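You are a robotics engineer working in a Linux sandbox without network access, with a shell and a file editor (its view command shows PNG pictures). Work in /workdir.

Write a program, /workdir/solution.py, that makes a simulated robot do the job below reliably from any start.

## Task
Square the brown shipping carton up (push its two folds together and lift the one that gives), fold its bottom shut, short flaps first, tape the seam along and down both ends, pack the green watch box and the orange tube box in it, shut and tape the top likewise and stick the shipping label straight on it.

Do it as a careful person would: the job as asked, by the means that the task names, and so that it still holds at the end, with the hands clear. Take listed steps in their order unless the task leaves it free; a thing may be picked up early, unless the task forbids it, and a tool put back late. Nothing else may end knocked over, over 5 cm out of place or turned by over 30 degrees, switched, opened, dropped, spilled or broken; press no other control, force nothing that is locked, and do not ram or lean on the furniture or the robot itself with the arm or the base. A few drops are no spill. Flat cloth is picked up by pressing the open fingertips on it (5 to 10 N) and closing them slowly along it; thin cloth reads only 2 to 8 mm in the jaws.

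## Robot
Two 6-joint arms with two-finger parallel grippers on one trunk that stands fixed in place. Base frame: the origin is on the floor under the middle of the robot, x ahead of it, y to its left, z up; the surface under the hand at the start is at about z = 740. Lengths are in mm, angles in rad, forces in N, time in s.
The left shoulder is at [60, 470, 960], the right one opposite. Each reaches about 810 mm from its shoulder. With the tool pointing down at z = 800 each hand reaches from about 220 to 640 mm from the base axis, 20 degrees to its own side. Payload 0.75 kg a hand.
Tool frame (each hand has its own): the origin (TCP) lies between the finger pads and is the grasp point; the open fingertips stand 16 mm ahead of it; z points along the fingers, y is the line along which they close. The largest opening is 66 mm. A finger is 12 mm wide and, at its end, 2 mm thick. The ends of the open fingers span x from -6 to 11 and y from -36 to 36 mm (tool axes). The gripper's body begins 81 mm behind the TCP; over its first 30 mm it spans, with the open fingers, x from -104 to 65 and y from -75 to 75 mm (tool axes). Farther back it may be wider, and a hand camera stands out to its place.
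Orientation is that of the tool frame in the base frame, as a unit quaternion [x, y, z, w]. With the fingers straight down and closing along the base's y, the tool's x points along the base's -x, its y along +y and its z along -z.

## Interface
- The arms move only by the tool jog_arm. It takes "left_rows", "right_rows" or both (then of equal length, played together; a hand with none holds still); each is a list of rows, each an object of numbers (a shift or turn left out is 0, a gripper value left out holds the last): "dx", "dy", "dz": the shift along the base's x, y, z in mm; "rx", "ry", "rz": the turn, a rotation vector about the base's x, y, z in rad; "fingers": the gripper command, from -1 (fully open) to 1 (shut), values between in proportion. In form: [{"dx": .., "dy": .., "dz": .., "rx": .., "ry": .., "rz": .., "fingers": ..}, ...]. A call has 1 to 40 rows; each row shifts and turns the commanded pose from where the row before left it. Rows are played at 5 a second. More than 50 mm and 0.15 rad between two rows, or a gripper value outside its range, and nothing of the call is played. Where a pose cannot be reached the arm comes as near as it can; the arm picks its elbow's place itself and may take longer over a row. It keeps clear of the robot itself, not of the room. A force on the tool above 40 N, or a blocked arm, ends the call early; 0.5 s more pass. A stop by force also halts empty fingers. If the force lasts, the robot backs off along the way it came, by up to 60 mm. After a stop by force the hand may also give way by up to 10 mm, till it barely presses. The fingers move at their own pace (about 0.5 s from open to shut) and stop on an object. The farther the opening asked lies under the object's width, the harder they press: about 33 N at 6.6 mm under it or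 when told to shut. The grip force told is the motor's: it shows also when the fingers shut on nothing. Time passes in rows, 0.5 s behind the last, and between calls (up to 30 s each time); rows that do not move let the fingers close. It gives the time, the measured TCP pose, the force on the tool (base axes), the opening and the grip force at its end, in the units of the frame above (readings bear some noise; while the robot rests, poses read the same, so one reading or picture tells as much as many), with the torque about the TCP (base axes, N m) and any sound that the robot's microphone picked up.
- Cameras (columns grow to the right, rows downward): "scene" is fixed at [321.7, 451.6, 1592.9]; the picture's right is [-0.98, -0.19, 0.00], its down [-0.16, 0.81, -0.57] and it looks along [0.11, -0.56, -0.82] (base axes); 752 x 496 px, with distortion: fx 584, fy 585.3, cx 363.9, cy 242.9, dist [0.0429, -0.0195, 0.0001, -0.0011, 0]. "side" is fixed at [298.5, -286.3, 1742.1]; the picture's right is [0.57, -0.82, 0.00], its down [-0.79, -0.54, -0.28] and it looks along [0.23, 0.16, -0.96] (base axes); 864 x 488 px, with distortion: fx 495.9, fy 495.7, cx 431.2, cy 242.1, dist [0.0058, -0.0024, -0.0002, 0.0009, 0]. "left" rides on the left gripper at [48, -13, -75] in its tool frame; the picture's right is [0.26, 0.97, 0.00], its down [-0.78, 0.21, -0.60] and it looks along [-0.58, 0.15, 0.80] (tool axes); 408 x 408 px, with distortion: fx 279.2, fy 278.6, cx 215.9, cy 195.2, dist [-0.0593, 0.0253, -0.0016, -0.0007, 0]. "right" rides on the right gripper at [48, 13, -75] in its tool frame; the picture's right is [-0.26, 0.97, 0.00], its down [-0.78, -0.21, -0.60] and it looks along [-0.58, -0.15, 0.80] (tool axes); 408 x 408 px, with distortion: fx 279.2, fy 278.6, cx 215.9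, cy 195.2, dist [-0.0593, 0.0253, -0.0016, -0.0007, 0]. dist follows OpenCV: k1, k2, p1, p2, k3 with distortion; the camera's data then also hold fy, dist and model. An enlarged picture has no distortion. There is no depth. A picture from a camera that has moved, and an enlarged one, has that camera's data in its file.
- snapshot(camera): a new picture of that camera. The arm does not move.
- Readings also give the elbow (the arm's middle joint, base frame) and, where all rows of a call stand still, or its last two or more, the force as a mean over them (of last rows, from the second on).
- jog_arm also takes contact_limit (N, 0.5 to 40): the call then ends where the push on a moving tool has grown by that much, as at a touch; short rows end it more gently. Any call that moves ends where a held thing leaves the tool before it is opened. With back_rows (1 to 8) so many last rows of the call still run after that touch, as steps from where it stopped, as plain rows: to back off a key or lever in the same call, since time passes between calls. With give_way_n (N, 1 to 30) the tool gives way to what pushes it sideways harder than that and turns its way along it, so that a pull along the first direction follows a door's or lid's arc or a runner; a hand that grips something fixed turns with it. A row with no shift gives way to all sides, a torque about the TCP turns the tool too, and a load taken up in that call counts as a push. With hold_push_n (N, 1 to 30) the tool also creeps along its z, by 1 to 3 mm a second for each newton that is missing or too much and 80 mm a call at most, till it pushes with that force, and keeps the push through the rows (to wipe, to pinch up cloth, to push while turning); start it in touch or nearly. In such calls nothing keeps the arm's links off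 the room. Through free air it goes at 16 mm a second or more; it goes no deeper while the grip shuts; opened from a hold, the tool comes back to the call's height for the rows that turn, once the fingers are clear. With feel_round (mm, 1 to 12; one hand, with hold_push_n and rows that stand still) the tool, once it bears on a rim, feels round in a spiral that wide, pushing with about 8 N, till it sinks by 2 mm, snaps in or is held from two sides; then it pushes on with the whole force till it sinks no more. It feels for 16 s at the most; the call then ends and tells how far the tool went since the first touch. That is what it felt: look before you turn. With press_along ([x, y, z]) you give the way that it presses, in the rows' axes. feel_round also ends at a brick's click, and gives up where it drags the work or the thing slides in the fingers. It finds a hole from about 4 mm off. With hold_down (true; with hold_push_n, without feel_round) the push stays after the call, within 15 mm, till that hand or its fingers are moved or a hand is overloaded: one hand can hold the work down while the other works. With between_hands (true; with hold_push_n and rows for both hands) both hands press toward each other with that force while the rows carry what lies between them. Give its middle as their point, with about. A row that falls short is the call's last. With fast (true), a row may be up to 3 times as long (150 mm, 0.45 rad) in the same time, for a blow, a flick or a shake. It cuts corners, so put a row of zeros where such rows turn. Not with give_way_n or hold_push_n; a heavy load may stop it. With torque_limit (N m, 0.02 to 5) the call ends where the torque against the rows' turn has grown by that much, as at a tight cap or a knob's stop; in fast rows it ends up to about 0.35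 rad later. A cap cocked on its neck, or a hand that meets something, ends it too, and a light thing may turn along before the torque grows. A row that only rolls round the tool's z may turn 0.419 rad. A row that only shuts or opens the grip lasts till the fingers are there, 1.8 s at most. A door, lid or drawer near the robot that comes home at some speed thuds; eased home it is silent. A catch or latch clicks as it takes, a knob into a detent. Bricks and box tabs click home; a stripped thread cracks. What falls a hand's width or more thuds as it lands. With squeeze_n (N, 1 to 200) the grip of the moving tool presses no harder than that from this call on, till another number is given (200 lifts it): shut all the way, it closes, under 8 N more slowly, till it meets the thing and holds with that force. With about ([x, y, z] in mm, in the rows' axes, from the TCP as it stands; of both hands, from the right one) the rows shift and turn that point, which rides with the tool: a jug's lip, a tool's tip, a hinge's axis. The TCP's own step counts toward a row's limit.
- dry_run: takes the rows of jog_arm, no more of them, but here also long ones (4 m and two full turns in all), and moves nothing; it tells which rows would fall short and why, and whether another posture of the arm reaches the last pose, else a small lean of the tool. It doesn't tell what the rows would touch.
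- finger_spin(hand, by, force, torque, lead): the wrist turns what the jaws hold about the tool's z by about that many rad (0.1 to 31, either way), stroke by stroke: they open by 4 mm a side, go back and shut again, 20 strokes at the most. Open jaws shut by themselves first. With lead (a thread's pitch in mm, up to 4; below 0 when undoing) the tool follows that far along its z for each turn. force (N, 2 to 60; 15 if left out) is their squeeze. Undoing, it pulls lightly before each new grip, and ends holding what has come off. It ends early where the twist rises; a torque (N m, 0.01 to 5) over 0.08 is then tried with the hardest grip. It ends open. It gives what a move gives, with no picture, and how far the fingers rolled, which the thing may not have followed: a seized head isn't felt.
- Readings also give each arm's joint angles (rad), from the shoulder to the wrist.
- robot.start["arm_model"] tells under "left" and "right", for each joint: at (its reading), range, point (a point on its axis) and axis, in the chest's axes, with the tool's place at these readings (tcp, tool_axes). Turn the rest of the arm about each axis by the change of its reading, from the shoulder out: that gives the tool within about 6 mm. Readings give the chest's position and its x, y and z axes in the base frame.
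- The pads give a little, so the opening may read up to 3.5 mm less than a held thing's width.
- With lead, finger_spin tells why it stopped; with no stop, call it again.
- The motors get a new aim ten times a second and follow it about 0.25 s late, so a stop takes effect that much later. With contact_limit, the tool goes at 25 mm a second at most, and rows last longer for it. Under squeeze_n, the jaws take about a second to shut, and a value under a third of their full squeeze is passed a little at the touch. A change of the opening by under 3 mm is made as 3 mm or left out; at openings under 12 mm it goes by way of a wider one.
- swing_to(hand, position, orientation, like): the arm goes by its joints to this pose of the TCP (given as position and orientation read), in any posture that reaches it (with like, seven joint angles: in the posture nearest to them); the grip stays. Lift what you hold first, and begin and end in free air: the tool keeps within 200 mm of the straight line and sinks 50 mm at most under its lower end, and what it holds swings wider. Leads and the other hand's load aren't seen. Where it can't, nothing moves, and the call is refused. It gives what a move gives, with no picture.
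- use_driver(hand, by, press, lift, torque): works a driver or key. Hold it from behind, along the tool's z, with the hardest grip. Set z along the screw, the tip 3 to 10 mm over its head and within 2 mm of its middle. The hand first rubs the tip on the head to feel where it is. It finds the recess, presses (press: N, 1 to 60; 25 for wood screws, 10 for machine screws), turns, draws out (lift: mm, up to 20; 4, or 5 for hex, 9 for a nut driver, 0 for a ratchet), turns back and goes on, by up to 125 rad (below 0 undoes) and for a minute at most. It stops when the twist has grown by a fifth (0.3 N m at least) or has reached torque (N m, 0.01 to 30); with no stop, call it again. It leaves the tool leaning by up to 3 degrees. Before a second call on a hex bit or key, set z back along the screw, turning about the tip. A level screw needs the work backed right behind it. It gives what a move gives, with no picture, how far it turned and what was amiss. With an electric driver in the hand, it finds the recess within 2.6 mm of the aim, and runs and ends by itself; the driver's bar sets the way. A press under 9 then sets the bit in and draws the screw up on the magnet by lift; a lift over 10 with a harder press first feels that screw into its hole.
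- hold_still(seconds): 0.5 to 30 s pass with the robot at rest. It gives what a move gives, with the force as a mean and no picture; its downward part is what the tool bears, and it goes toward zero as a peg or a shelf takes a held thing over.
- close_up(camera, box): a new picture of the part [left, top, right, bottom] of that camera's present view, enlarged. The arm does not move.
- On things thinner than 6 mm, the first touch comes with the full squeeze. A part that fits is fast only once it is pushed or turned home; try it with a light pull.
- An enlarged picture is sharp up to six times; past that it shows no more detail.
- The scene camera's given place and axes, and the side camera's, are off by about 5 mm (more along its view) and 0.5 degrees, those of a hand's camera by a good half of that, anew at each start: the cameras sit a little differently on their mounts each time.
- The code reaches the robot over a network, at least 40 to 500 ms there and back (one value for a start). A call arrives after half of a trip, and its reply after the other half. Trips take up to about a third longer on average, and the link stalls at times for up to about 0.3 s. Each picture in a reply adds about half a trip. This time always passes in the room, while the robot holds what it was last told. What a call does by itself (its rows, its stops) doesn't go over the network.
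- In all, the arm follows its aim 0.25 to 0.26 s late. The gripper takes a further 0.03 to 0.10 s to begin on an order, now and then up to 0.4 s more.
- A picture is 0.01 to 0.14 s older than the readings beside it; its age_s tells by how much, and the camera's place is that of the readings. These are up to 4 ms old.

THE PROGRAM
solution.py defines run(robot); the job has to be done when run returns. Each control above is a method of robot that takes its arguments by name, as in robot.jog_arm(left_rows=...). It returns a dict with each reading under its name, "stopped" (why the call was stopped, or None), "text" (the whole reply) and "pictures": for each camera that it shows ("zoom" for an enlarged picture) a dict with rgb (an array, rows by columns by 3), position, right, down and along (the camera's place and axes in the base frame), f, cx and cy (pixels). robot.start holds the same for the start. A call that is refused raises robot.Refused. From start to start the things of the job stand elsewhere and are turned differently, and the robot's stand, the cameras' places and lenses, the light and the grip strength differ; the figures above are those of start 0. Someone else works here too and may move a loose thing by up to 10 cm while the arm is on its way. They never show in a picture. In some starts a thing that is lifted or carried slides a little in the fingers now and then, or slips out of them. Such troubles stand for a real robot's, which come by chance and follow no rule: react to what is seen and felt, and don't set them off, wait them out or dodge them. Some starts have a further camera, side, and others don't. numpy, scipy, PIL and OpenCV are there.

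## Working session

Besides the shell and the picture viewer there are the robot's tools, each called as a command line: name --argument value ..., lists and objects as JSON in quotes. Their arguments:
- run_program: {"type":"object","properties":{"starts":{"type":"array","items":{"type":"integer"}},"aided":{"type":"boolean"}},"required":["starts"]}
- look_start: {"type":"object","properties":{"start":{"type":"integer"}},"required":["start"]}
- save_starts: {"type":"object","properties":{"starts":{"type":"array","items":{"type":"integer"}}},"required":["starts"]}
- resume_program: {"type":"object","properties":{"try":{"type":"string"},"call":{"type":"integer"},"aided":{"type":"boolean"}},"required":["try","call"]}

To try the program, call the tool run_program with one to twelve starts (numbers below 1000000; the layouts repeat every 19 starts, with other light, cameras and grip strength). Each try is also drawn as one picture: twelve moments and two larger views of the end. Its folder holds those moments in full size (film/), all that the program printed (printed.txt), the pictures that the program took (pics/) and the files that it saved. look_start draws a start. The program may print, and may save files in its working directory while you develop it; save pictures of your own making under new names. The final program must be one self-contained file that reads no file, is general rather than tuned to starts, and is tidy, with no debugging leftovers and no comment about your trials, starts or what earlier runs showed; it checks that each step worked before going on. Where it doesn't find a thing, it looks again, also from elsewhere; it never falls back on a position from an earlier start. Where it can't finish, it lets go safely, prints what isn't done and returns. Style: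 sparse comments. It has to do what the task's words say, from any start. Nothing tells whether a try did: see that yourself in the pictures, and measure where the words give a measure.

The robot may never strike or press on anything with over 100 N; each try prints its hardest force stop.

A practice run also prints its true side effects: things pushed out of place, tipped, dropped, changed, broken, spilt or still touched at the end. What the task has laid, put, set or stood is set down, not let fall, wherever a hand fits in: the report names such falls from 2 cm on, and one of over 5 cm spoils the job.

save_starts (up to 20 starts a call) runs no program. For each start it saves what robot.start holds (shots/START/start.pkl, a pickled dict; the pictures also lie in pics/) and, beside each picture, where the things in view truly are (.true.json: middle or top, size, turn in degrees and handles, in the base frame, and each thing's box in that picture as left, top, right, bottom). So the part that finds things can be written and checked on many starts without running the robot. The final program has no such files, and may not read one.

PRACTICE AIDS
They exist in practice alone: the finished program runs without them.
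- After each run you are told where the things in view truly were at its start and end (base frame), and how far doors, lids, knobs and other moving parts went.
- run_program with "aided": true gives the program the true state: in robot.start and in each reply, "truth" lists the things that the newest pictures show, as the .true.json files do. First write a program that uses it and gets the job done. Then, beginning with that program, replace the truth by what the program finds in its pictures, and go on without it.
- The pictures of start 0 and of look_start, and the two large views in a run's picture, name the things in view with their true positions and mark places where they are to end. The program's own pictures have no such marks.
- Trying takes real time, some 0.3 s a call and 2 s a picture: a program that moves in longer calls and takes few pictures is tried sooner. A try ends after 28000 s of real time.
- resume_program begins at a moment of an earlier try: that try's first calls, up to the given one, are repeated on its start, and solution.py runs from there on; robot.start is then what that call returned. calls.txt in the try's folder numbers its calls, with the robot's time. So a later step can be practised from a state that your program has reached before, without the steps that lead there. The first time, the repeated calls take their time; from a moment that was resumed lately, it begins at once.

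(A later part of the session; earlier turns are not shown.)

```bash
cd /workdir && cat src/50_hands.py src/55_survey.py src/85_job.py src/90_run.py
```

```text
TIP = vec(0, 0, 16)
WORK = grid((300, 580), (-380, 20), TABLE + 40, 57)
WEDGE = 33  # degrees between a finger's pad and its back


class Hands:
    """Moves that keep clear of the known things."""

    def __init__(self, robot):
        self.rig = Rig(robot)
        self.left, self.right = self.rig.left, self.rig.right
        self.things, self.poses, self.rests, self.grey = {}, {}, {}, {}
        self.rng = np.random.default_rng(0)
        self.carton = self.carried = None
        self.tried, self.retries = set(), 0

    def around(self, arm, without=(), extra=()):
        parts = [solids()] + [s for name, s in self.things.items() if name not in without] + list(extra)
        if self.carton and 'carton' not in without:
            parts.append(self.carton.panels())
        if 'arm' not in without:
            parts.append(arm_solids(self.other(arm)))
        return np.concatenate(parts)

    def rate(self, arm, way, things, opening=None, skip=0, enough=20, at_end=solids()):
        """How much room a way leaves, in mm or the like, and the posture to begin it in."""
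        q, room = arm.posture(way)
        if room < 0:
            return -100 + room, q
        qs = [q]
        for pose in way[1:]:
            qs.append(arm.solve(*pose, qs[-1])[0])
        return min(enough, 150 * room, clearance(arm, qs, things, opening, skip).min(), clearance(arm, qs[-1:], at_end, np.ravel(opening)[-1])[0]), q

    def best(self, arm, way_for, options, things, **how):
        """The earliest option whose way leaves ample room, else the roomiest: the room, the option, its way and its posture."""
        best, top = None, -1e9
        for i, option in enumerate(options):
            way = way_for(*option)
            room, q = self.rate(arm, way, things, **how)
            score = room - 0.1 * i - 5 * (q[4] < 0) - 0.3 * abs(q - arm.goal_q).sum()
            if score > top:
                best, top = (room, option, way, q), score
            if top >= how.get('enough', 20) - 1 - 0.1 * i:
                break
        return best

    def choose(self, arm, way_for, options, things, least=2, **how):
        best = self.best(arm, way_for, options, things, **how)
        self.chosen(arm, way_for, best)
        if best[0] < least:
            raise Trouble('the %s hand has no room' % arm.name)
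        return best[1:]

    def chosen(self, arm, way_for, best):
        pass

    def other(self, arm):
        return self.left if arm is self.right else self.right

    def travel(self, arm, q, grip=None):
        for _ in range(3):
            if arm.q[2] < 0.25:  # rows cannot steer a stretched arm
                arm.resync()
                self.rig.swing(arm, arm.q + vec(0, -0.3, 0.45, 0, -0.15, 0))
            opening, things = arm.opening if grip is None else max(arm.opening, 33 * (1 - grip)), self.around(arm)
            way = next(filter(None, (find_way(arm, arm.goal_q, q, things, opening, margin) for margin in (28, 18, 10))), None)
            if way is None:
                raise Trouble('no free way for the %s hand' % arm.name)
            why = self.rig.sweep(arm, way, grip)
            if not why and abs(arm.q - q).max() < 0.2 and norm(arm.pose[0] - arm.goal[0]) < 25:
                return
            if why and why != 'out of reach':
                break
            arm.resync()
        raise Trouble('the %s hand was held up (%s)' % (arm.name, why))

    def hold(self, arm, parts):
        p, R = arm.pose
        arm.take(placed(parts, -R.T @ p, R.T))

    def leave(self, arm, *shifts, grip=None, step=15):
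        """Takes the load off and draws the hand away, nearer to its shoulder where it would be out of reach."""
        p, R = arm.goal
        way, home = [], unit((arm.shoulder - p) * (1, 1, 0))
        for d in shifts:
            way.append(next(((p + d + k * home, R) for k in range(0, 60, 4) if arm.solve(p + d + k * home, R)[1] > 0.005), (p, R)))
        self.rig.move({arm: way}, None if grip is None else {arm: grip}, {arm: 0 * Z}, step=step)

    def share(self, name, points, postures={}):
        """How many of the points a camera would see."""
        rig = self.rig
        if name in HANDS:
            arm = rig.arms[name]
            cam = arm.lens.at(*arm.camera(postures.get(arm, arm.q)))
        else:
            cam = rig.corrected(name, rig.fixed[name])
        parts = np.concatenate([in_sight(arm, cam, postures.get(arm, arm.q)) for arm in rig.arms.values()])
        return np.mean(cam.inside(cam.project(points), 5) & ~hidden(cam.pos, points, parts))

    def park(self, arm, grip=None):
        """Out of the other arm's way and of the fixed cameras' sight."""
        postures = [arm.solve(vec(x, y * arm.side, z), fork(X, 90), vec(0, 0, 1.5, 0, 1.5, 0))[0]
                    for x, y, z in ((300, 380, 1080), (260, 300, 1120), (300, 560, 1080), (240, 700, 1100))]
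        worth = [sum(self.share(name, WORK, {arm: q}) for name in self.rig.fixed) - 0.04 * i for i, q in enumerate(postures)]
        q = postures[np.argmax(worth)]
        if abs(q - arm.goal_q).max() > 0.01:
            self.travel(arm, q, grip)


# How each thing looks, the region in which it is sought, the step of the search and the yaws.
SOUGHT = {'flat': (flat_model(), (280, -520), (640, 120), 20, np.arange(0, 180, 8)),
          'leaflet': (leaflet_model(), (650, -520), (960, 120), 20, np.arange(-30, 31, 6)),
          'gun': (gun_model(), (280, -780), (720, -170), 12, np.arange(-176, 181, 8)),
          'label': (label_model(), (440, -160), (720, 360), 10, np.arange(-48, 49, 8)),
          'green': (box_model('green'), (210, -130), (600, 420), 9, np.arange(0, 360, 15)),
          'orange': (box_model('orange'), (210, -130), (600, 420), 8, np.arange(0, 360, 15)),
          'board': (board_model(), (270, -60), (540, 360), 15, np.arange(-40, 41, 8))}
SHAPES = {'flat': block(6 * Z, np.eye(3), (SPAN, 258, 12)), 'leaflet': leaflet_solids(), 'gun': placed(GUN, 29 * Z, np.eye(3)),
          'label': np.concatenate([block(vec(26, 0, FEEDER[2] / 2), np.eye(3), FEEDER), block(FEEDER[2] * Z, np.eye(3), (*LABEL, 2))]),
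          'board': block(BOARD[2] / 2 * Z, np.eye(3), BOARD),
          **{name: block((BOARD[2] + size[2] / 2) * Z, np.eye(3), size) for name, size in GOODS.items()}}
# Height, roll and pitch of a box that lies level, or tipped over the board's edge.
LEVEL = (9, 0, 0), (4, 0, 0), (0, 0, 0)
TIPPED = (5, 0.3, 0), (5, -0.3, 0), *[(7, 0.14 * math.cos(a), 0.14 * math.sin(a)) for a in np.arange(8) * math.pi / 4]


class Surveying(Hands):
    def view(self, name, P=None, half=0):
        cam = self.rig.zoom(name, P, half) if half and name not in HANDS else self.rig.look(name)
        free = free_view(self.rig, cam)
        if name not in self.grey:
            self.grey[name] = table_tone(cam, free)
        return View(cam, free, self.grey[name])

    def views(self, points, least=0.25):
        """Pictures from all cameras that see enough of these points."""
        middle = points.mean(0)
        half = np.linalg.norm(points - middle, axis=1).max() + 70
        near = [h for h in HANDS if norm(self.rig.arms[h].point - middle) < 520]
        return [self.view(name, middle, half) for name in [*self.rig.fixed, *near] if self.share(name, points) >= least]

    def watch(self, arm, points, distance, anew=False, steep=False):
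        """Takes the hand to where its camera sees the points and the arm hides few of them from the fixed cameras."""
        postures = view_postures(arm, points.mean(0), distance, self.rng, 0.4 if steep else 0.85) + [arm.goal_q] * (not anew and not steep)
        ways = np.array([norm((q - arm.goal_q) * (3, 3, 2, 1, 1.5, 0.7)) for q in postures])
        picks = np.argsort(abs(ways - 2.5 * anew))[:50]
        gap = clearance(arm, [postures[i] for i in picks], self.around(arm), 66)
        worth = {i: sum((1.5 if name == arm.name else 1) * self.share(name, points, {arm: postures[i]}) for name in (arm.name, *self.rig.fixed))
                 - 0.12 * abs(ways[i] - 2.5 * anew) for i in picks[gap > 35]}
        if worth and ways[max(worth, key=worth.get)]:
            self.travel(arm, postures[max(worth, key=worth.get)], None if len(arm.held) else OPEN)

    def lay(self, name, pose):
        self.poses[name] = pose
        self.things[name] = placed(SHAPES[name], on_table(pose, 0 * Z), rot_z(pose[2]))

    def match(self, name, views, near=None):
        """The thing's pose in these pictures, first sought near its last place, or None."""
        model, low, high, step, yaws = SOUGHT[name]
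        others = [self.things[n] for n in self.poses if n in self.things and n not in (name, 'board') and not {n, name} <= set(GOODS)]
        others.append(above(self.carton.panels(), TABLE + 45) if self.carton else solids())
        views = [view.without(np.concatenate(others)) for view in views]
        for wide in [False] * (near is not None) + [True]:
            guesses = model.search(views, low, high, step, np.radians(yaws)) if wide else [near]
            if name == 'flat' and wide:
                guesses = [guesses[0], guesses[0] + (0, 0, math.pi)]
            pose, clear, shown = model.fit(views, guesses, 1.5 * step)
            if name in GOODS:
                fits = {rest: box_model(name, *rest).fit(views, [pose], 10) for rest in LEVEL}
                if max(fit[1] for fit in fits.values()) < 0.46:
                    fits.update({rest: box_model(name, *rest).fit(views, [pose], 10) for rest in TIPPED})
                rest = self.rests[name] = max(fits, key=lambda rest: fits[rest][1] + 0.003 * rest[0] - 0.04 * (rest in TIPPED))
                model, (pose, clear, shown) = box_model(name, *rest), fits[rest]
            like = model.resemblance(views, pose)
            self.matched(name, views, pose, clear, shown, like)
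            if shown > 0.4 and clear > (0.3 if name == 'leaflet' else 0.38) and like > (0.06 if name in ('leaflet', 'orange') else 0.15):
                return vec(*pose[:2], wrap(pose[2]))
        return None

    def matched(self, *found):
        pass

    def find(self, name, arm, first=0, distance=340):
        """Looks for a thing from where the hands are, and then from elsewhere."""
        _, low, high, _, _ = SOUGHT[name]
        for attempt in range(first, 5):
            if name in self.things and attempt < 2:
                points = self.things[name][:, :8].reshape(-1, 3)
                points = np.vstack([points, (points + points.mean(0)) / 2])
            else:
                points, distance = grid(*(np.array([low, high]).T * 0.8 + np.add(low, high)[:, None] * 0.1), TABLE + 30, 70), 430
            if attempt:
                self.watch(arm, points, distance, attempt > 1)
            self.seen = self.views(points)
            pose = self.match(name, self.seen, self.poses.get(name))
            if pose is not None:
                self.lay(name, pose)
                return pose
        raise Trouble('the %s is not to be seen' % name)

    def still_there(self, name, within=9, turn=0.12):
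        """A last look from close by, before the hand closes in. It shows little, so each alarm makes it more lenient."""
        before, within, turn = self.poses[name], within + 4 * self.retries, turn + 0.04 * self.retries
        pose = self.match(name, self.views(block_edges(self.things[name], 40)[:, :3]), before)
        if pose is not None and (norm((pose - before)[:2]) > within or abs(math.sin(pose[2] - before[2])) > turn):
            self.lay(name, pose)
            raise Trouble('the %s has been moved' % name)

    def carton_points(self):
        return inner_points(self.carton.panels()[:8], 90)

    def see_carton(self, arm, bends=True):
        """Measures the opened carton; the hand goes to look, and looks again from elsewhere if need be."""
        for attempt in range(5):
            points = self.carton_points()
            self.watch(arm, np.vstack([points, WORK[::3]]) if attempt > 1 else points, 400 + 20 * attempt, attempt > 0)
            self.seen = self.views(points)
            for wide in (False, True):
                box, clear, shown = fit_carton(self.seen, self.carton, wide, bends)
                self.fitted(box, clear, shown, arm)
                if clear > 0.31 - 0.02 * attempt and shown > 0.6:
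                    self.carton = box
                    return
        raise Trouble('the carton is not to be seen standing')

    def fitted(self, *found):
        pass

    def carton_still_there(self):
        self.seen = self.views(self.carton_points())
        pose, clear, shown = carton_model(self.carton).fit(self.seen, [self.carton.pose], 5)
        self.fitted(self.carton.moved(pose), clear, shown, None)
        if shown > 0.4 and clear < 0.21 - 0.02 * self.retries:
            raise Trouble('the carton has been moved')

    def calibrate(self):
        """Finds the arms' and cameras' errors from pictures of the flat carton."""
        rig = self.rig

        def sight(name, pose, wide):
            cam = self.view(name, on_table(pose, 0 * Z), 270).cam
            found = match_flat(cam, free_view(rig, cam), pose, wide)
            return [(name, cam, found)] if found else []

        pose = self.poses['flat']
        for _ in range(3):
            sights = [s for name in rig.fixed for s in sight(name, pose, 18)]
            for arm, side in ((self.left, 1), (self.right, -1)):
                target = on_table(pose, side * np.clip(-200 - side * pose[1], 0, 100) * np.sign(math.sin(pose[2])) * X)
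                postures = view_postures(arm, target, 335, self.rng)
                self.park(self.other(arm))
                postures = telling_views(arm, [q for q, gap in zip(postures, clearance(arm, postures, self.around(arm), 66)) if gap > 40], 6)
                while postures:
                    self.travel(arm, postures.pop(int(np.argmin([abs(q - arm.goal_q).sum() for q in postures]))), OPEN)
                    sights += sight(arm.name, pose, 48)
            self.watch(self.right, on_table(pose, grid((-170, 170), (-120, 120), 5, 60)), 430)
            now = self.match('flat', [self.view(name) for name in rig.fixed], pose)
            if now is not None and norm((now - pose) * (1, 1, 200)) > 12:
                pose = now
            elif min(sum(name == hand for name, _, _ in sights) for hand in HANDS) >= 4:
                pose, misfit = self.adjust(pose, sights)
                if max(misfit) < 1.5:
                    return self.lay('flat', pose)
        raise Trouble('the arms could not be measured against the cameras')

    def adjust(self, pose, sights):
        return adjust(self.rig, pose, sights)

    def survey(self):
        rig, left, right = self.rig, self.left, self.right
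        self.things = {'table': solids(corners((180, 1100), (-900, 900), (300, TABLE))), 'unseen': solids(corners((180, 1100), (-900, 900), (TABLE, TABLE + 90))),
                       'leaflet': placed(leaflet_solids(500), vec(725, -200, TABLE), np.eye(3))}
        self.park(left)
        for attempt in range(3):
            self.watch(right, WORK, 430, attempt > 0)
            views = [self.view(name) for name in rig.fixed]
            for name in ('flat', 'leaflet'):
                for some in [views] + [[view] for view in views]:  # the cameras do not quite agree yet
                    pose = self.match(name, some)
                    if pose is not None:
                        self.lay(name, pose)
                        break
            if 'flat' in self.poses:
                break
        else:
            raise Trouble('the flat carton is not to be seen')
        self.calibrate()
        seen = []
        for arm, names, region in ((right, ['gun'], grid((320, 600), (-680, -400), TABLE + 30, 70)),
                                   (left, ['label', 'green', 'orange', 'board'], grid((280, 640), (-20, 300), TABLE + 30, 70))):
            self.watch(arm, region, 420)
            views = self.views(region)
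            seen += views
            for name in names:
                pose = self.match(name, views)
                self.lay(name, self.find(name, arm, 1) if pose is None else pose)
        seen += [self.view(name) for name in rig.fixed]
        pose = self.match('leaflet', seen, self.poses.get('leaflet'))
        if pose is not None:
            self.lay('leaflet', pose)
        self.edge = table_edge([view.without(np.concatenate([self.things[name] for name in self.poses])) for view in seen])
        del self.things['unseen']
        self.park(left)


class Job(Labelling):
    def steps(self):
        def shut(end):
            return [('fold the far short flap of the ' + end, lambda: self.fold_short_flap(FAR)),
                    ('fold the near short flap of the ' + end, lambda: self.fold_short_flap(NEAR)),
                    ('fold the long flaps of the %s and tape them' % end, self.tape_shut)]

        return [('find the things', self.survey), ('square the carton', self.square), *shut('bottom'),
                ('turn the carton over', self.turn_over), ('open its top', self.splay),
                ('pack the green box', self.pack_green), ('pack the orange box', self.pack_orange), *shut('top'),
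                ('stick the label on', self.label), ('put the tape gun back and clear the hands', self.finish)]

    def finish(self):
        self.stow_gun()
        self.park(self.right)

    def free(self, arm):
        """Takes a hand off the work. It keeps a box or the label that it carries, and puts the gun back."""
        if self.carried and not self.holds(*self.carried[:2]):
            self.carried = None
        if self.carried and self.carried[0] is arm or self.label_grip and arm is self.left:
            return self.leave(arm, max(0, TABLE + 230 - arm.point[2]) * Z)
        if arm.weight[0] and arm.opening > 15:
            self.leave(arm, 60 * Z)
            return self.put_gun_back()
        arm.let_go()
        if arm is self.left and self.on_seam:
            return self.release_seam()
        if arm.point[2] < TABLE + 280:
            grip = {arm: max(OPEN, 1 - (arm.opening + 20) / 33)} if arm.opening > 1 and arm.squeeze > 3 else None
            self.rig.move({arm: [(None, None)]}, grip, {arm: 0 * Z}, rest=2, squeeze_n=200)
            self.leave(arm, 15 * Z - 30 * arm.goal[1][:, 2], 70 * Z - 60 * arm.goal[1][:, 2])

    def recover(self, why):
        for arm in (self.right, self.left):
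            self.free(arm)
        empty = [arm for arm in (self.left, self.right) if not len(arm.held)]
        for arm in empty:
            self.park(arm)
        if self.carton:
            self.see_carton(empty[-1])

    def persist(self, step, tries=10):
        trouble = None
        for attempt in range(tries):
            self.retries = attempt
            try:
                if trouble:
                    self.recover(trouble)
                return step()
            except (Trouble, self.rig.robot.Refused) as why:
                trouble = why
        raise trouble

    def give_up(self):
        """Sets a carried box back where it was taken, and clears the hands."""
        if self.carried:
                self.set_back()
        for act in (self.free, self.park):
            for arm in (self.right, self.left):
                    act(arm)


def run(robot):
    job = Job(robot)
    steps = job.steps()
    for i, (_, step) in enumerate(steps):
        try:
            job.persist(step)
        except Exception as why:
            job.give_up()
            print('Stopped: %s. Not done: %s.' % (why, '; '.join(name for name, _ in steps[i:])))
            return
    print('The carton is packed, taped and labelled.')
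```

```bash
cd /workdir && cat src/60_square.py
```

```text
PINCH_AT, PINCH_DEPTH = 25.0, 40.0


def on_raised_flap(pose, x, r, angle):
    return on_table(pose, np.stack(np.broadcast_arrays(x, -53 - r * math.cos(rad(angle)), 10.5 + r * math.sin(rad(angle))), -1))


class Squaring(Surveying):
    def flat_gap(self, poses):
        things = np.concatenate([s for name, s in self.things.items() if name not in ('flat', 'table')] + [TRUNK])
        flats = np.concatenate([block(on_table(pose, 15 * Z), rot_z(pose[2]), (SPAN, 258, 30)) for pose in poses])
        return min(gaps(flats, things).min(), min(pose[0] for pose in poses) - self.edge - 90)

    def drag(self, goal):
        """Open fingertips carry the flat carton along; rubbing round in small circles lets it turn with them."""
        rig, right, pose = self.rig, self.right, self.poses['flat']
        turn, right.tip = wrap(goal[2] - pose[2]), TIP

        def path(via, end, turn, ts):
            return np.column_stack([np.interp(ts, (0, 0.25, 0.75, 1), c) for c in zip(pose[:2], via, via, end)] + [pose[2] + turn * ts])

        via = (pose + goal)[:2] / 2
        ts = np.linspace(0.12, 0.88, 4 + int(abs(turn) / 0.25))
        via = via + max(grid((-90, 90), (-90, 90), 0, 15)[:, :2], key=lambda d: min(36, self.flat_gap(path(via + d, goal[:2], turn, ts))) - 0.1 * norm(d))
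        end, turn = (goal[:2], 1.1 * turn) if abs(turn) < 1.1 else (via, math.copysign(1, turn))
        loops = math.ceil(abs(turn) / 0.3 - 0.2)
        ts = np.linspace(0, 1, 10 * loops + 11)
        circles = np.array([rot_z(2 * math.pi * (loops + 1) * t)[:, 0] for t in ts]) * np.interp(ts, (0, 0.15, 0.9, 1), (0, 32, 32, 0))[:, None] * (loops > 0)
        poses = path(via, end, turn, ts)

        def rub(x, heading):
            way = [with_point(TIP, on_table(p, vec(x, 0, 12)) + c, fork(rot_z(p[2] + rad(heading))[:, 0], 90)) for p, c in zip(poses, circles)]
            return [(way[0][0] + 70 * Z, way[0][1])] + way

        _, way, q = self.choose(right, rub, [(x, h) for x in (0, 40, -40) for h in (90, 0, 180, 270)], self.around(right, ('flat', 'table')), opening=66, enough=12)
        self.travel(right, q, OPEN)
        self.still_there('flat')
        rig.move({right: [(way[1][0] + 8 * Z, None)]})
        rig.settle(right)
        rig.move({right: way[1:2]}, loads={right: -9 * Z}, rest=2)
        rig.move({right: way[2:]}, step=22, rest=1)
        for _ in range(2):
            rig.move({right: [(None, None)]}, loads={right: right.more([X, Y], 14)}, rest=2)
        rig.move({right: [(right.pose[0] + 5 * Z, None)]}, loads={right: 0 * Z}, step=2)
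        self.leave(right, 80 * Z)
        self.lay('flat', poses[-1])
        self.find('flat', right, 1, 430)

    def raising(self, pose, pick):
        """The ways to hold the flat carton down, to lever its flap up and to pinch that."""
        left, right = self.left, self.right
        ex, ey = rot_z(pose[2])[:, :2].T

        def hold(x, pitch, turn):
            return [with_point(vec(6, 0, 16), on_table(pose, vec(x, -20, z)), fork(rot_z(turn) @ ex, pitch)) for z in (60, 10)]

        def lever(pitch):
            return [with_point(vec(0, -33, 16), on_table(pose, vec(48, y, z)), chisel(ey, pitch)) for y, z in ((-138, 60), (-138, 4.5), (-50, 75))]

        yield pick(right, lever, [(48,), (52,)], self.around(right, ('flat', 'table', 'arm')), opening=66, skip=FINGERS, enough=12)
        yield pick(left, hold, [(x, p, t) for x in (-95, -135) for t in (0.2, 0.4, 0, 0.55, -0.2) for p in (46, 52)], self.around(left, ('flat', 'arm')), opening=66, skip=FINGERS, enough=12)

    def bring_flat(self, plans, spare=0):
        """Slides the flat carton to where these plans leave the hands room."""
        def room(pose, need):
            least = self.flat_gap([pose]) + 5 + spare * (pose is self.poses['flat'])
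            for plan in plans(pose, self.best) if least > need else ():
                least = min(least, plan[0] + spare)
                if least <= need:
                    break
            return least

        for need in [4] * 4 + [2.2] * 5:
            pose = self.poses['flat']
            if room(pose, need) > need:
                return
            places = corners(range(410, 501, 15), range(-320, -100, 15), np.radians([-105, -98, -91, -84, -60, -52]))
            best = 0, None
            for place in sorted(places, key=lambda p: norm(p[:2] - pose[:2]) + 100 * abs(wrap(p[2] - pose[2])) + 200 * (p[2] > -1.3)):
                least = 99
                for d in ((0, 0, 0), (-8, 0, 0.05), (8, -8, -0.05), (0, 8, 0.05)):
                    least = min(least, room(place + d, best[0] + 0.5)) if least > best[0] + 0.5 else 0
                best = max(best, (least, place), key=lambda b: b[0] - 0.5 * (b[1] is place))
                if best[0] > 7:
                    break
            self.planned(best)
            if best[1] is None:
                break
            self.drag(best[1])
        raise Trouble('the flat carton could not be brought within reach')

    def planned(self, what):
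        pass

    def raise_flap(self):
        """The left hand holds the flat carton down while the right levers the upper long flap up."""
        rig, left, right, pose = self.rig, self.left, self.right, self.poses['flat']
        ex, ey = rot_z(pose[2])[:, :2].T
        left.tip, right.tip = vec(6, 0, 16), vec(0, -33, 16)

        def W(*P):
            return on_table(pose, vec(*P))

        (_, way, q), (_, held, q_held) = self.raising(pose, self.choose)
        self.travel(right, q, OPEN)
        self.travel(left, q_held, OPEN)
        self.still_there('flat')
        R = way[0][1]
        rig.move({left: [(held[1][0] + 10 * Z, None)], right: [way[1]]})
        rig.settle(left, right)
        rig.move({left: [held[1]], right: [with_point(right.tip, W(48, -137, 4.5), R)]}, loads={left: -22 * Z})
        rig.move({right: [with_point(right.tip, W(48, -123, 4.5), R)]}, step=5)
        for a in (6, 14, 24, 36, 48, 60, 72, 84, 90):
            c, s = math.cos(rad(a)), math.sin(rad(a))
            edge, n = W(48, -53 - FLAP * c, 8.7 + FLAP * s), ey * s + Z * c
            push = min(9, max(right.more(n) @ n, min(1, a / 22) * 6)) * n
            steady = left.more([X, Y], 10) - (push - right.load) * (0.5, 0.5, 0)
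            rig.move({right: [with_point(right.tip, edge + R[:, 2] * (8 + a / 12), R)], left: [(None, None)]}, loads={right: push, left: steady}, step=6)
        rig.move({right: [with_point(right.tip, W(48, y, z), R) for y, z in ((-90, 58), (-130, 75))], left: [(None, None)]},
                 loads={right: 0 * Z, left: -15 * Z}, step=12)
        rig.move({left: [(left.pose[0] + 4 * Z, None), held[0], (held[0][0] + 70 * Z - 70 * ex, None)]}, loads={left: 0 * Z})
        self.park(left)

    def see_raised_flap(self):
        pose, scores = self.find('flat', self.right, 1, 400), {}
        for angle in range(0, 80, 2):
            rim = on_raised_flap(pose, np.array([-27, -27, 177, 177]), np.array([25, FLAP, FLAP, 25]), angle)
            E = lines(zip(rim, rim[1:]))
            scores[angle] = sum(((clear - 0.1) * free).mean() for clear, free in (view.contrast(E[:, :3], E[:, 3:]) for view in self.seen))
        down, up = (max((a for a in scores if (a >= 20) == raised), key=scores.get) for raised in (False, True))
        return up if up > 20 and scores[up] > 0.68 * scores[down] else down

    def bending(self, pose, flip):
        """The way to bend the pinched flap further, if it has come up too little."""
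        return [(on_raised_flap(pose, PINCH_AT, PINCH_DEPTH, a), chisel(rot_z(pose[2])[:, 1], a, flip)) for a in (60, 76, 92, 76, 60, 44) if self.raised < 38]

    def pinching(self, pose, pick):
        before, at = (on_raised_flap(pose, PINCH_AT, r, max(self.raised, 34)) for r in (101, PINCH_DEPTH))

        def carry(flip, steeper):
            R = chisel(rot_z(pose[2])[:, 1], max(42, self.raised) + steeper, flip)
            return [(before, R), (at, R), *self.bending(pose, flip), (at + 130 * Z, R)] + self.righting(flip)

        yield pick(self.right, carry, [(f, s) for s in (0, 7) for f in (1, -1)], self.around(self.right, ('flat', 'table', 'arm')), opening=40, skip=FINGERS, enough=4)

    def pinch_flap(self):
        rig, right, pose = self.rig, self.right, self.poses['flat']
        right.tip = np.zeros(3)
        (self.flip, _), way, q = next(self.pinching(pose, functools.partial(self.choose, least=-8)))
        self.travel(right, q, -0.2)
        self.still_there('flat')
        rig.settle(right)
        rig.move({right: way[1:2]}, step=10)
        rig.go(right, grip=SHUT, rest=4)
        self.note('pinched')
        if right.opening < 1:
            raise Trouble('the flap was missed')
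        right.take(solids())
        if self.bending(pose, self.flip):
            rig.move({right: self.bending(pose, self.flip)}, loads={right: [-6 * Z] * 4 + [0 * Z] * 2}, turn=0.07)
            self.note('pinched')

    def standing(self):
        x, y, yaw = self.place
        return Carton(vec(x, y, TABLE + FLAP + HEIGHT), rot_z(yaw), 0, (0, 0, 0, -self.spring))

    def righting(self, flip):
        """The hand's poses from holding the carton aloft, its walls hanging, to holding it upright over its place."""
        self.flip = flip
        p0, p1 = vec(370, -110, 1050), self.pinch_pose(self.standing(), self.spring)[0] * (1, 1, 0) + 1050 * Z
        return [(p0 + t * (p1 - p0) + math.sin(math.pi * t) * vec(-35, -35, 35), rot_z(t * (self.place[2] - math.pi / 2)) @ rot_y(t * rad(168 - 2 * self.spring)) @ chisel(X, self.spring, flip))
                for t in np.linspace(0, 1, 6)]

    def pinched(self, pose, angle, skew):
        """The carton as it hangs from its right long flap, bent outward by angle."""
        model = Carton(np.zeros(3), np.eye(3), skew, (0, 0, 0, -angle))
        p, R = self.pinch_pose(model, angle)
        turn = pose[1] @ R.T
        return model.but(p=pose[0] - turn @ p, R=turn)

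    def pinch_pose(self, carton, angle):
        P, normal = carton.on_flap(RIGHT, -angle, PINCH_DEPTH, SHORT / 2 - PINCH_AT, CARD / 2)
        return P, frame(carton.on_flap(RIGHT, -angle, 0, 0, 0)[0] - carton.on_flap(RIGHT, -angle, 1, 0, 0)[0], self.flip * normal)

    def open_walls(self):
        """The carton hangs from its flap; the left hand pushes the short wall round and past square."""
        rig, left, right = self.rig, self.left, self.right
        self.things.pop('flat', None)
        self.poses.pop('flat', None)
        aloft = self.righting(self.flip)[0]
        rig.move({right: [(right.goal[0] + 130 * Z, None), aloft]}, step=20)
        rig.settle(right)
        hanging = self.pinched(right.pose, self.spring - 14, 0)
        ex, ey, ez = hanging.R.T
        fold = hanging.at(LONG / 2, -SHORT / 2, -14)
        self.carton = self.pinched(right.pose, self.spring - 14, 60)
        left.tip = TIP
        bend = 152

        def at(angle, off=0.0, turn=0.0, flip=1):
            c, s = math.cos(rad(angle)), math.sin(rad(angle))
            normal = s * ex - c * ey
            return with_point(TIP, fold + 105 * (c * ex + s * ey) + (7 + off) * normal, fork(rot_z(turn) @ -Y, 58 - 0.44 * angle, flip)), normal

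        def push(turn, flip):
            return [at(20, 50, turn, flip)[0]] + [at(a, 0, turn, flip)[0] for a in (20, 55, 90, bend)]

        option, _, q = self.choose(left, push, [(t, f) for f in (1, -1) for t in (0, 0.25, -0.2)], self.around(left, ('carton',)), opening=0)
        self.travel(left, q, SHUT)
        angles = np.linspace(20, bend, 10)
        rig.move({left: [at(a, 0, *option)[0] for a in angles]}, loads={left: [-at(a)[1] * (0.5 + a / 55) for a in angles]}, step=12, rest=2)
        self.note('bent')
        rig.move({left: [at(a, 0, *option)[0] for a in (130, 110, 90)] + [at(85, 50, *option)[0]]}, loads={left: 0 * Z}, step=15)
        self.note('released')
        self.carton = self.pinched(right.pose, self.spring - 14, 0)
        self.park(left)

    def stand_up(self):
        rig, right = self.rig, self.right
        self.carton, standing = None, self.standing()
        p, R = self.pinch_pose(standing, self.spring + 12)
        rig.move({right: self.righting(self.flip)[1:]}, turn=0.12)
        rig.settle(right)
        self.note('upright')
        rig.move({right: [(p + 45 * Z, R)]})
        rig.move({right: [(p + 15 * Z, R), self.pinch_pose(standing, self.spring)]}, loads={right: [0 * Z, -5 * Z]}, step=8, turn=0.05, rest=2)
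        self.note('down')
        right.let_go()
        rig.move({right: [(right.pose[0], None)]}, loads={right: 0 * Z}, rest=1)
        rig.go(right, grip=-0.2, rest=3)
        rig.shift(right, -75 * right.goal[1][:, 2], step=20)
        self.carton = standing.but(R=rot_z(standing.yaw + 0.08), skew=8)

    def shift_carton(self, place):
        """Takes the standing carton by its right long flap and slides it to place."""
        rig, right, box = self.rig, self.right, self.carton
        right.tip = np.zeros(3)
        goal = box.moved(place)

        def slide(x, flip):
            def pose(carton, r):
                P, normal = carton.on_flap(RIGHT, box.upper[RIGHT], r, x, CARD / 2)
                return P, frame(carton.on_flap(RIGHT, box.upper[RIGHT], r - 1, x, CARD / 2)[0] - P, flip * normal)
            return [pose(box, 108), pose(box, 48), pose(goal, 48), pose(goal, 108)]

        _, way, q = self.choose(right, slide, [(x, f) for x in (0, -30, 30) for f in (1, -1)], self.around(right, ('carton',)), opening=40)
        self.travel(right, q, -0.2)
        self.carton_still_there()
        rig.move({right: way[1:2]}, step=15)
        rig.go(right, grip=SHUT, rest=4)
        rig.move({right: [(way[2][0] + 2 * Z, way[2][1])]}, step=10, turn=0.07)
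        rig.settle(right, within=2)
        rig.go(right, grip=-0.2, rest=3)
        rig.move({right: way[3:]}, step=20)
        self.carton = goal

    def clasp(self, way_for, across):
        """Both hands press their open fingertips on the long walls, lift the carton, carry it along their ways and set it down."""
        rig, left, right = self.rig, self.left, self.right
        ways = {}
        for arm in (left, right):
            arm.tip = TIP
            _, ways[arm], q = self.choose(arm, way_for, [(arm.side,)], self.around(arm, ('carton', 'bulk', 'arm')), opening=66)
            self.travel(arm, q, OPEN)
        if self.carton:
            self.carton_still_there()
        rig.settle(left, right)

        def part(i, j, squeeze, **options):
            rig.move({arm: way[i:j] for arm, way in ways.items()}, loads={left: -squeeze * across, right: squeeze * across}, **options)

        part(1, 2, 0, step=8)
        part(1, 2, 10, rest=3)
        self.note('squeezed')
        part(2, -2, 10, step=12)
        self.note('over')
        part(-2, -1, 10, step=5, rest=2)
        self.note('down')
        part(-2, -1, 0, rest=3)
        part(-1, None, 0, step=10)

    def carry_carton(self, place):
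        box, goal = self.carton, self.carton.moved(place)

        def carry(side):
            return [with_point(TIP, at.at(0, side * (SHORT / 2 + CARD + off), up - 22), fork(-side * at.R[:, 1], 12))
                    for at, up, off in ((box, 0, 32), (box, 0, 1), (box, 8, 1), (goal, 8, 1), (goal, 0, 1), (goal, 0, 32))]

        self.clasp(carry, box.R[:, 1])
        self.carton = goal
        self.park(self.left)

    def bring_carton(self, place, within=8):
        within = min(within, 10) if self.retries else within
        for _ in range(2):
            shut, off = self.carton.upper[RIGHT] > 30, self.carton.pose - place
            if norm(off * (1, 1, 70)) < within + 6 * shut and abs(off[2]) < max(0.13, within / 190):
                break
            (self.carry_carton if shut else self.shift_carton)(place)
            self.see_carton(self.right)
            within *= 2

    def choose_place(self):
        """Where the carton is to stand: in reach of both hands and clear of the other things."""
        things, x = np.concatenate([s for name, s in self.things.items() if name not in ('table', 'flat')]), max(self.edge + 114, 370)
        y = max(range(-95, -181, -5), key=lambda y: min(35, gaps(block(vec(x, y, TABLE + 50), np.eye(3), (217, 157, 90)), things)[0]))
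        self.place = vec(x, y, 0)

    def square(self):
        if self.carton is None:
            self.choose_place()
            self.raised = self.see_raised_flap()
            for _ in range(2):
                if self.raised < 24:
                    self.bring_flat(self.raising)
                    self.raise_flap()
                    self.raised = self.see_raised_flap()
            if self.raised < 24:
                raise Trouble('the flap did not come up')
            self.spring = 44 if self.raised < 38 else self.raised
            self.bring_flat(self.pinching, 11)
            self.pinch_flap()
            self.open_walls()
            self.stand_up()
        self.see_carton(self.right)
```

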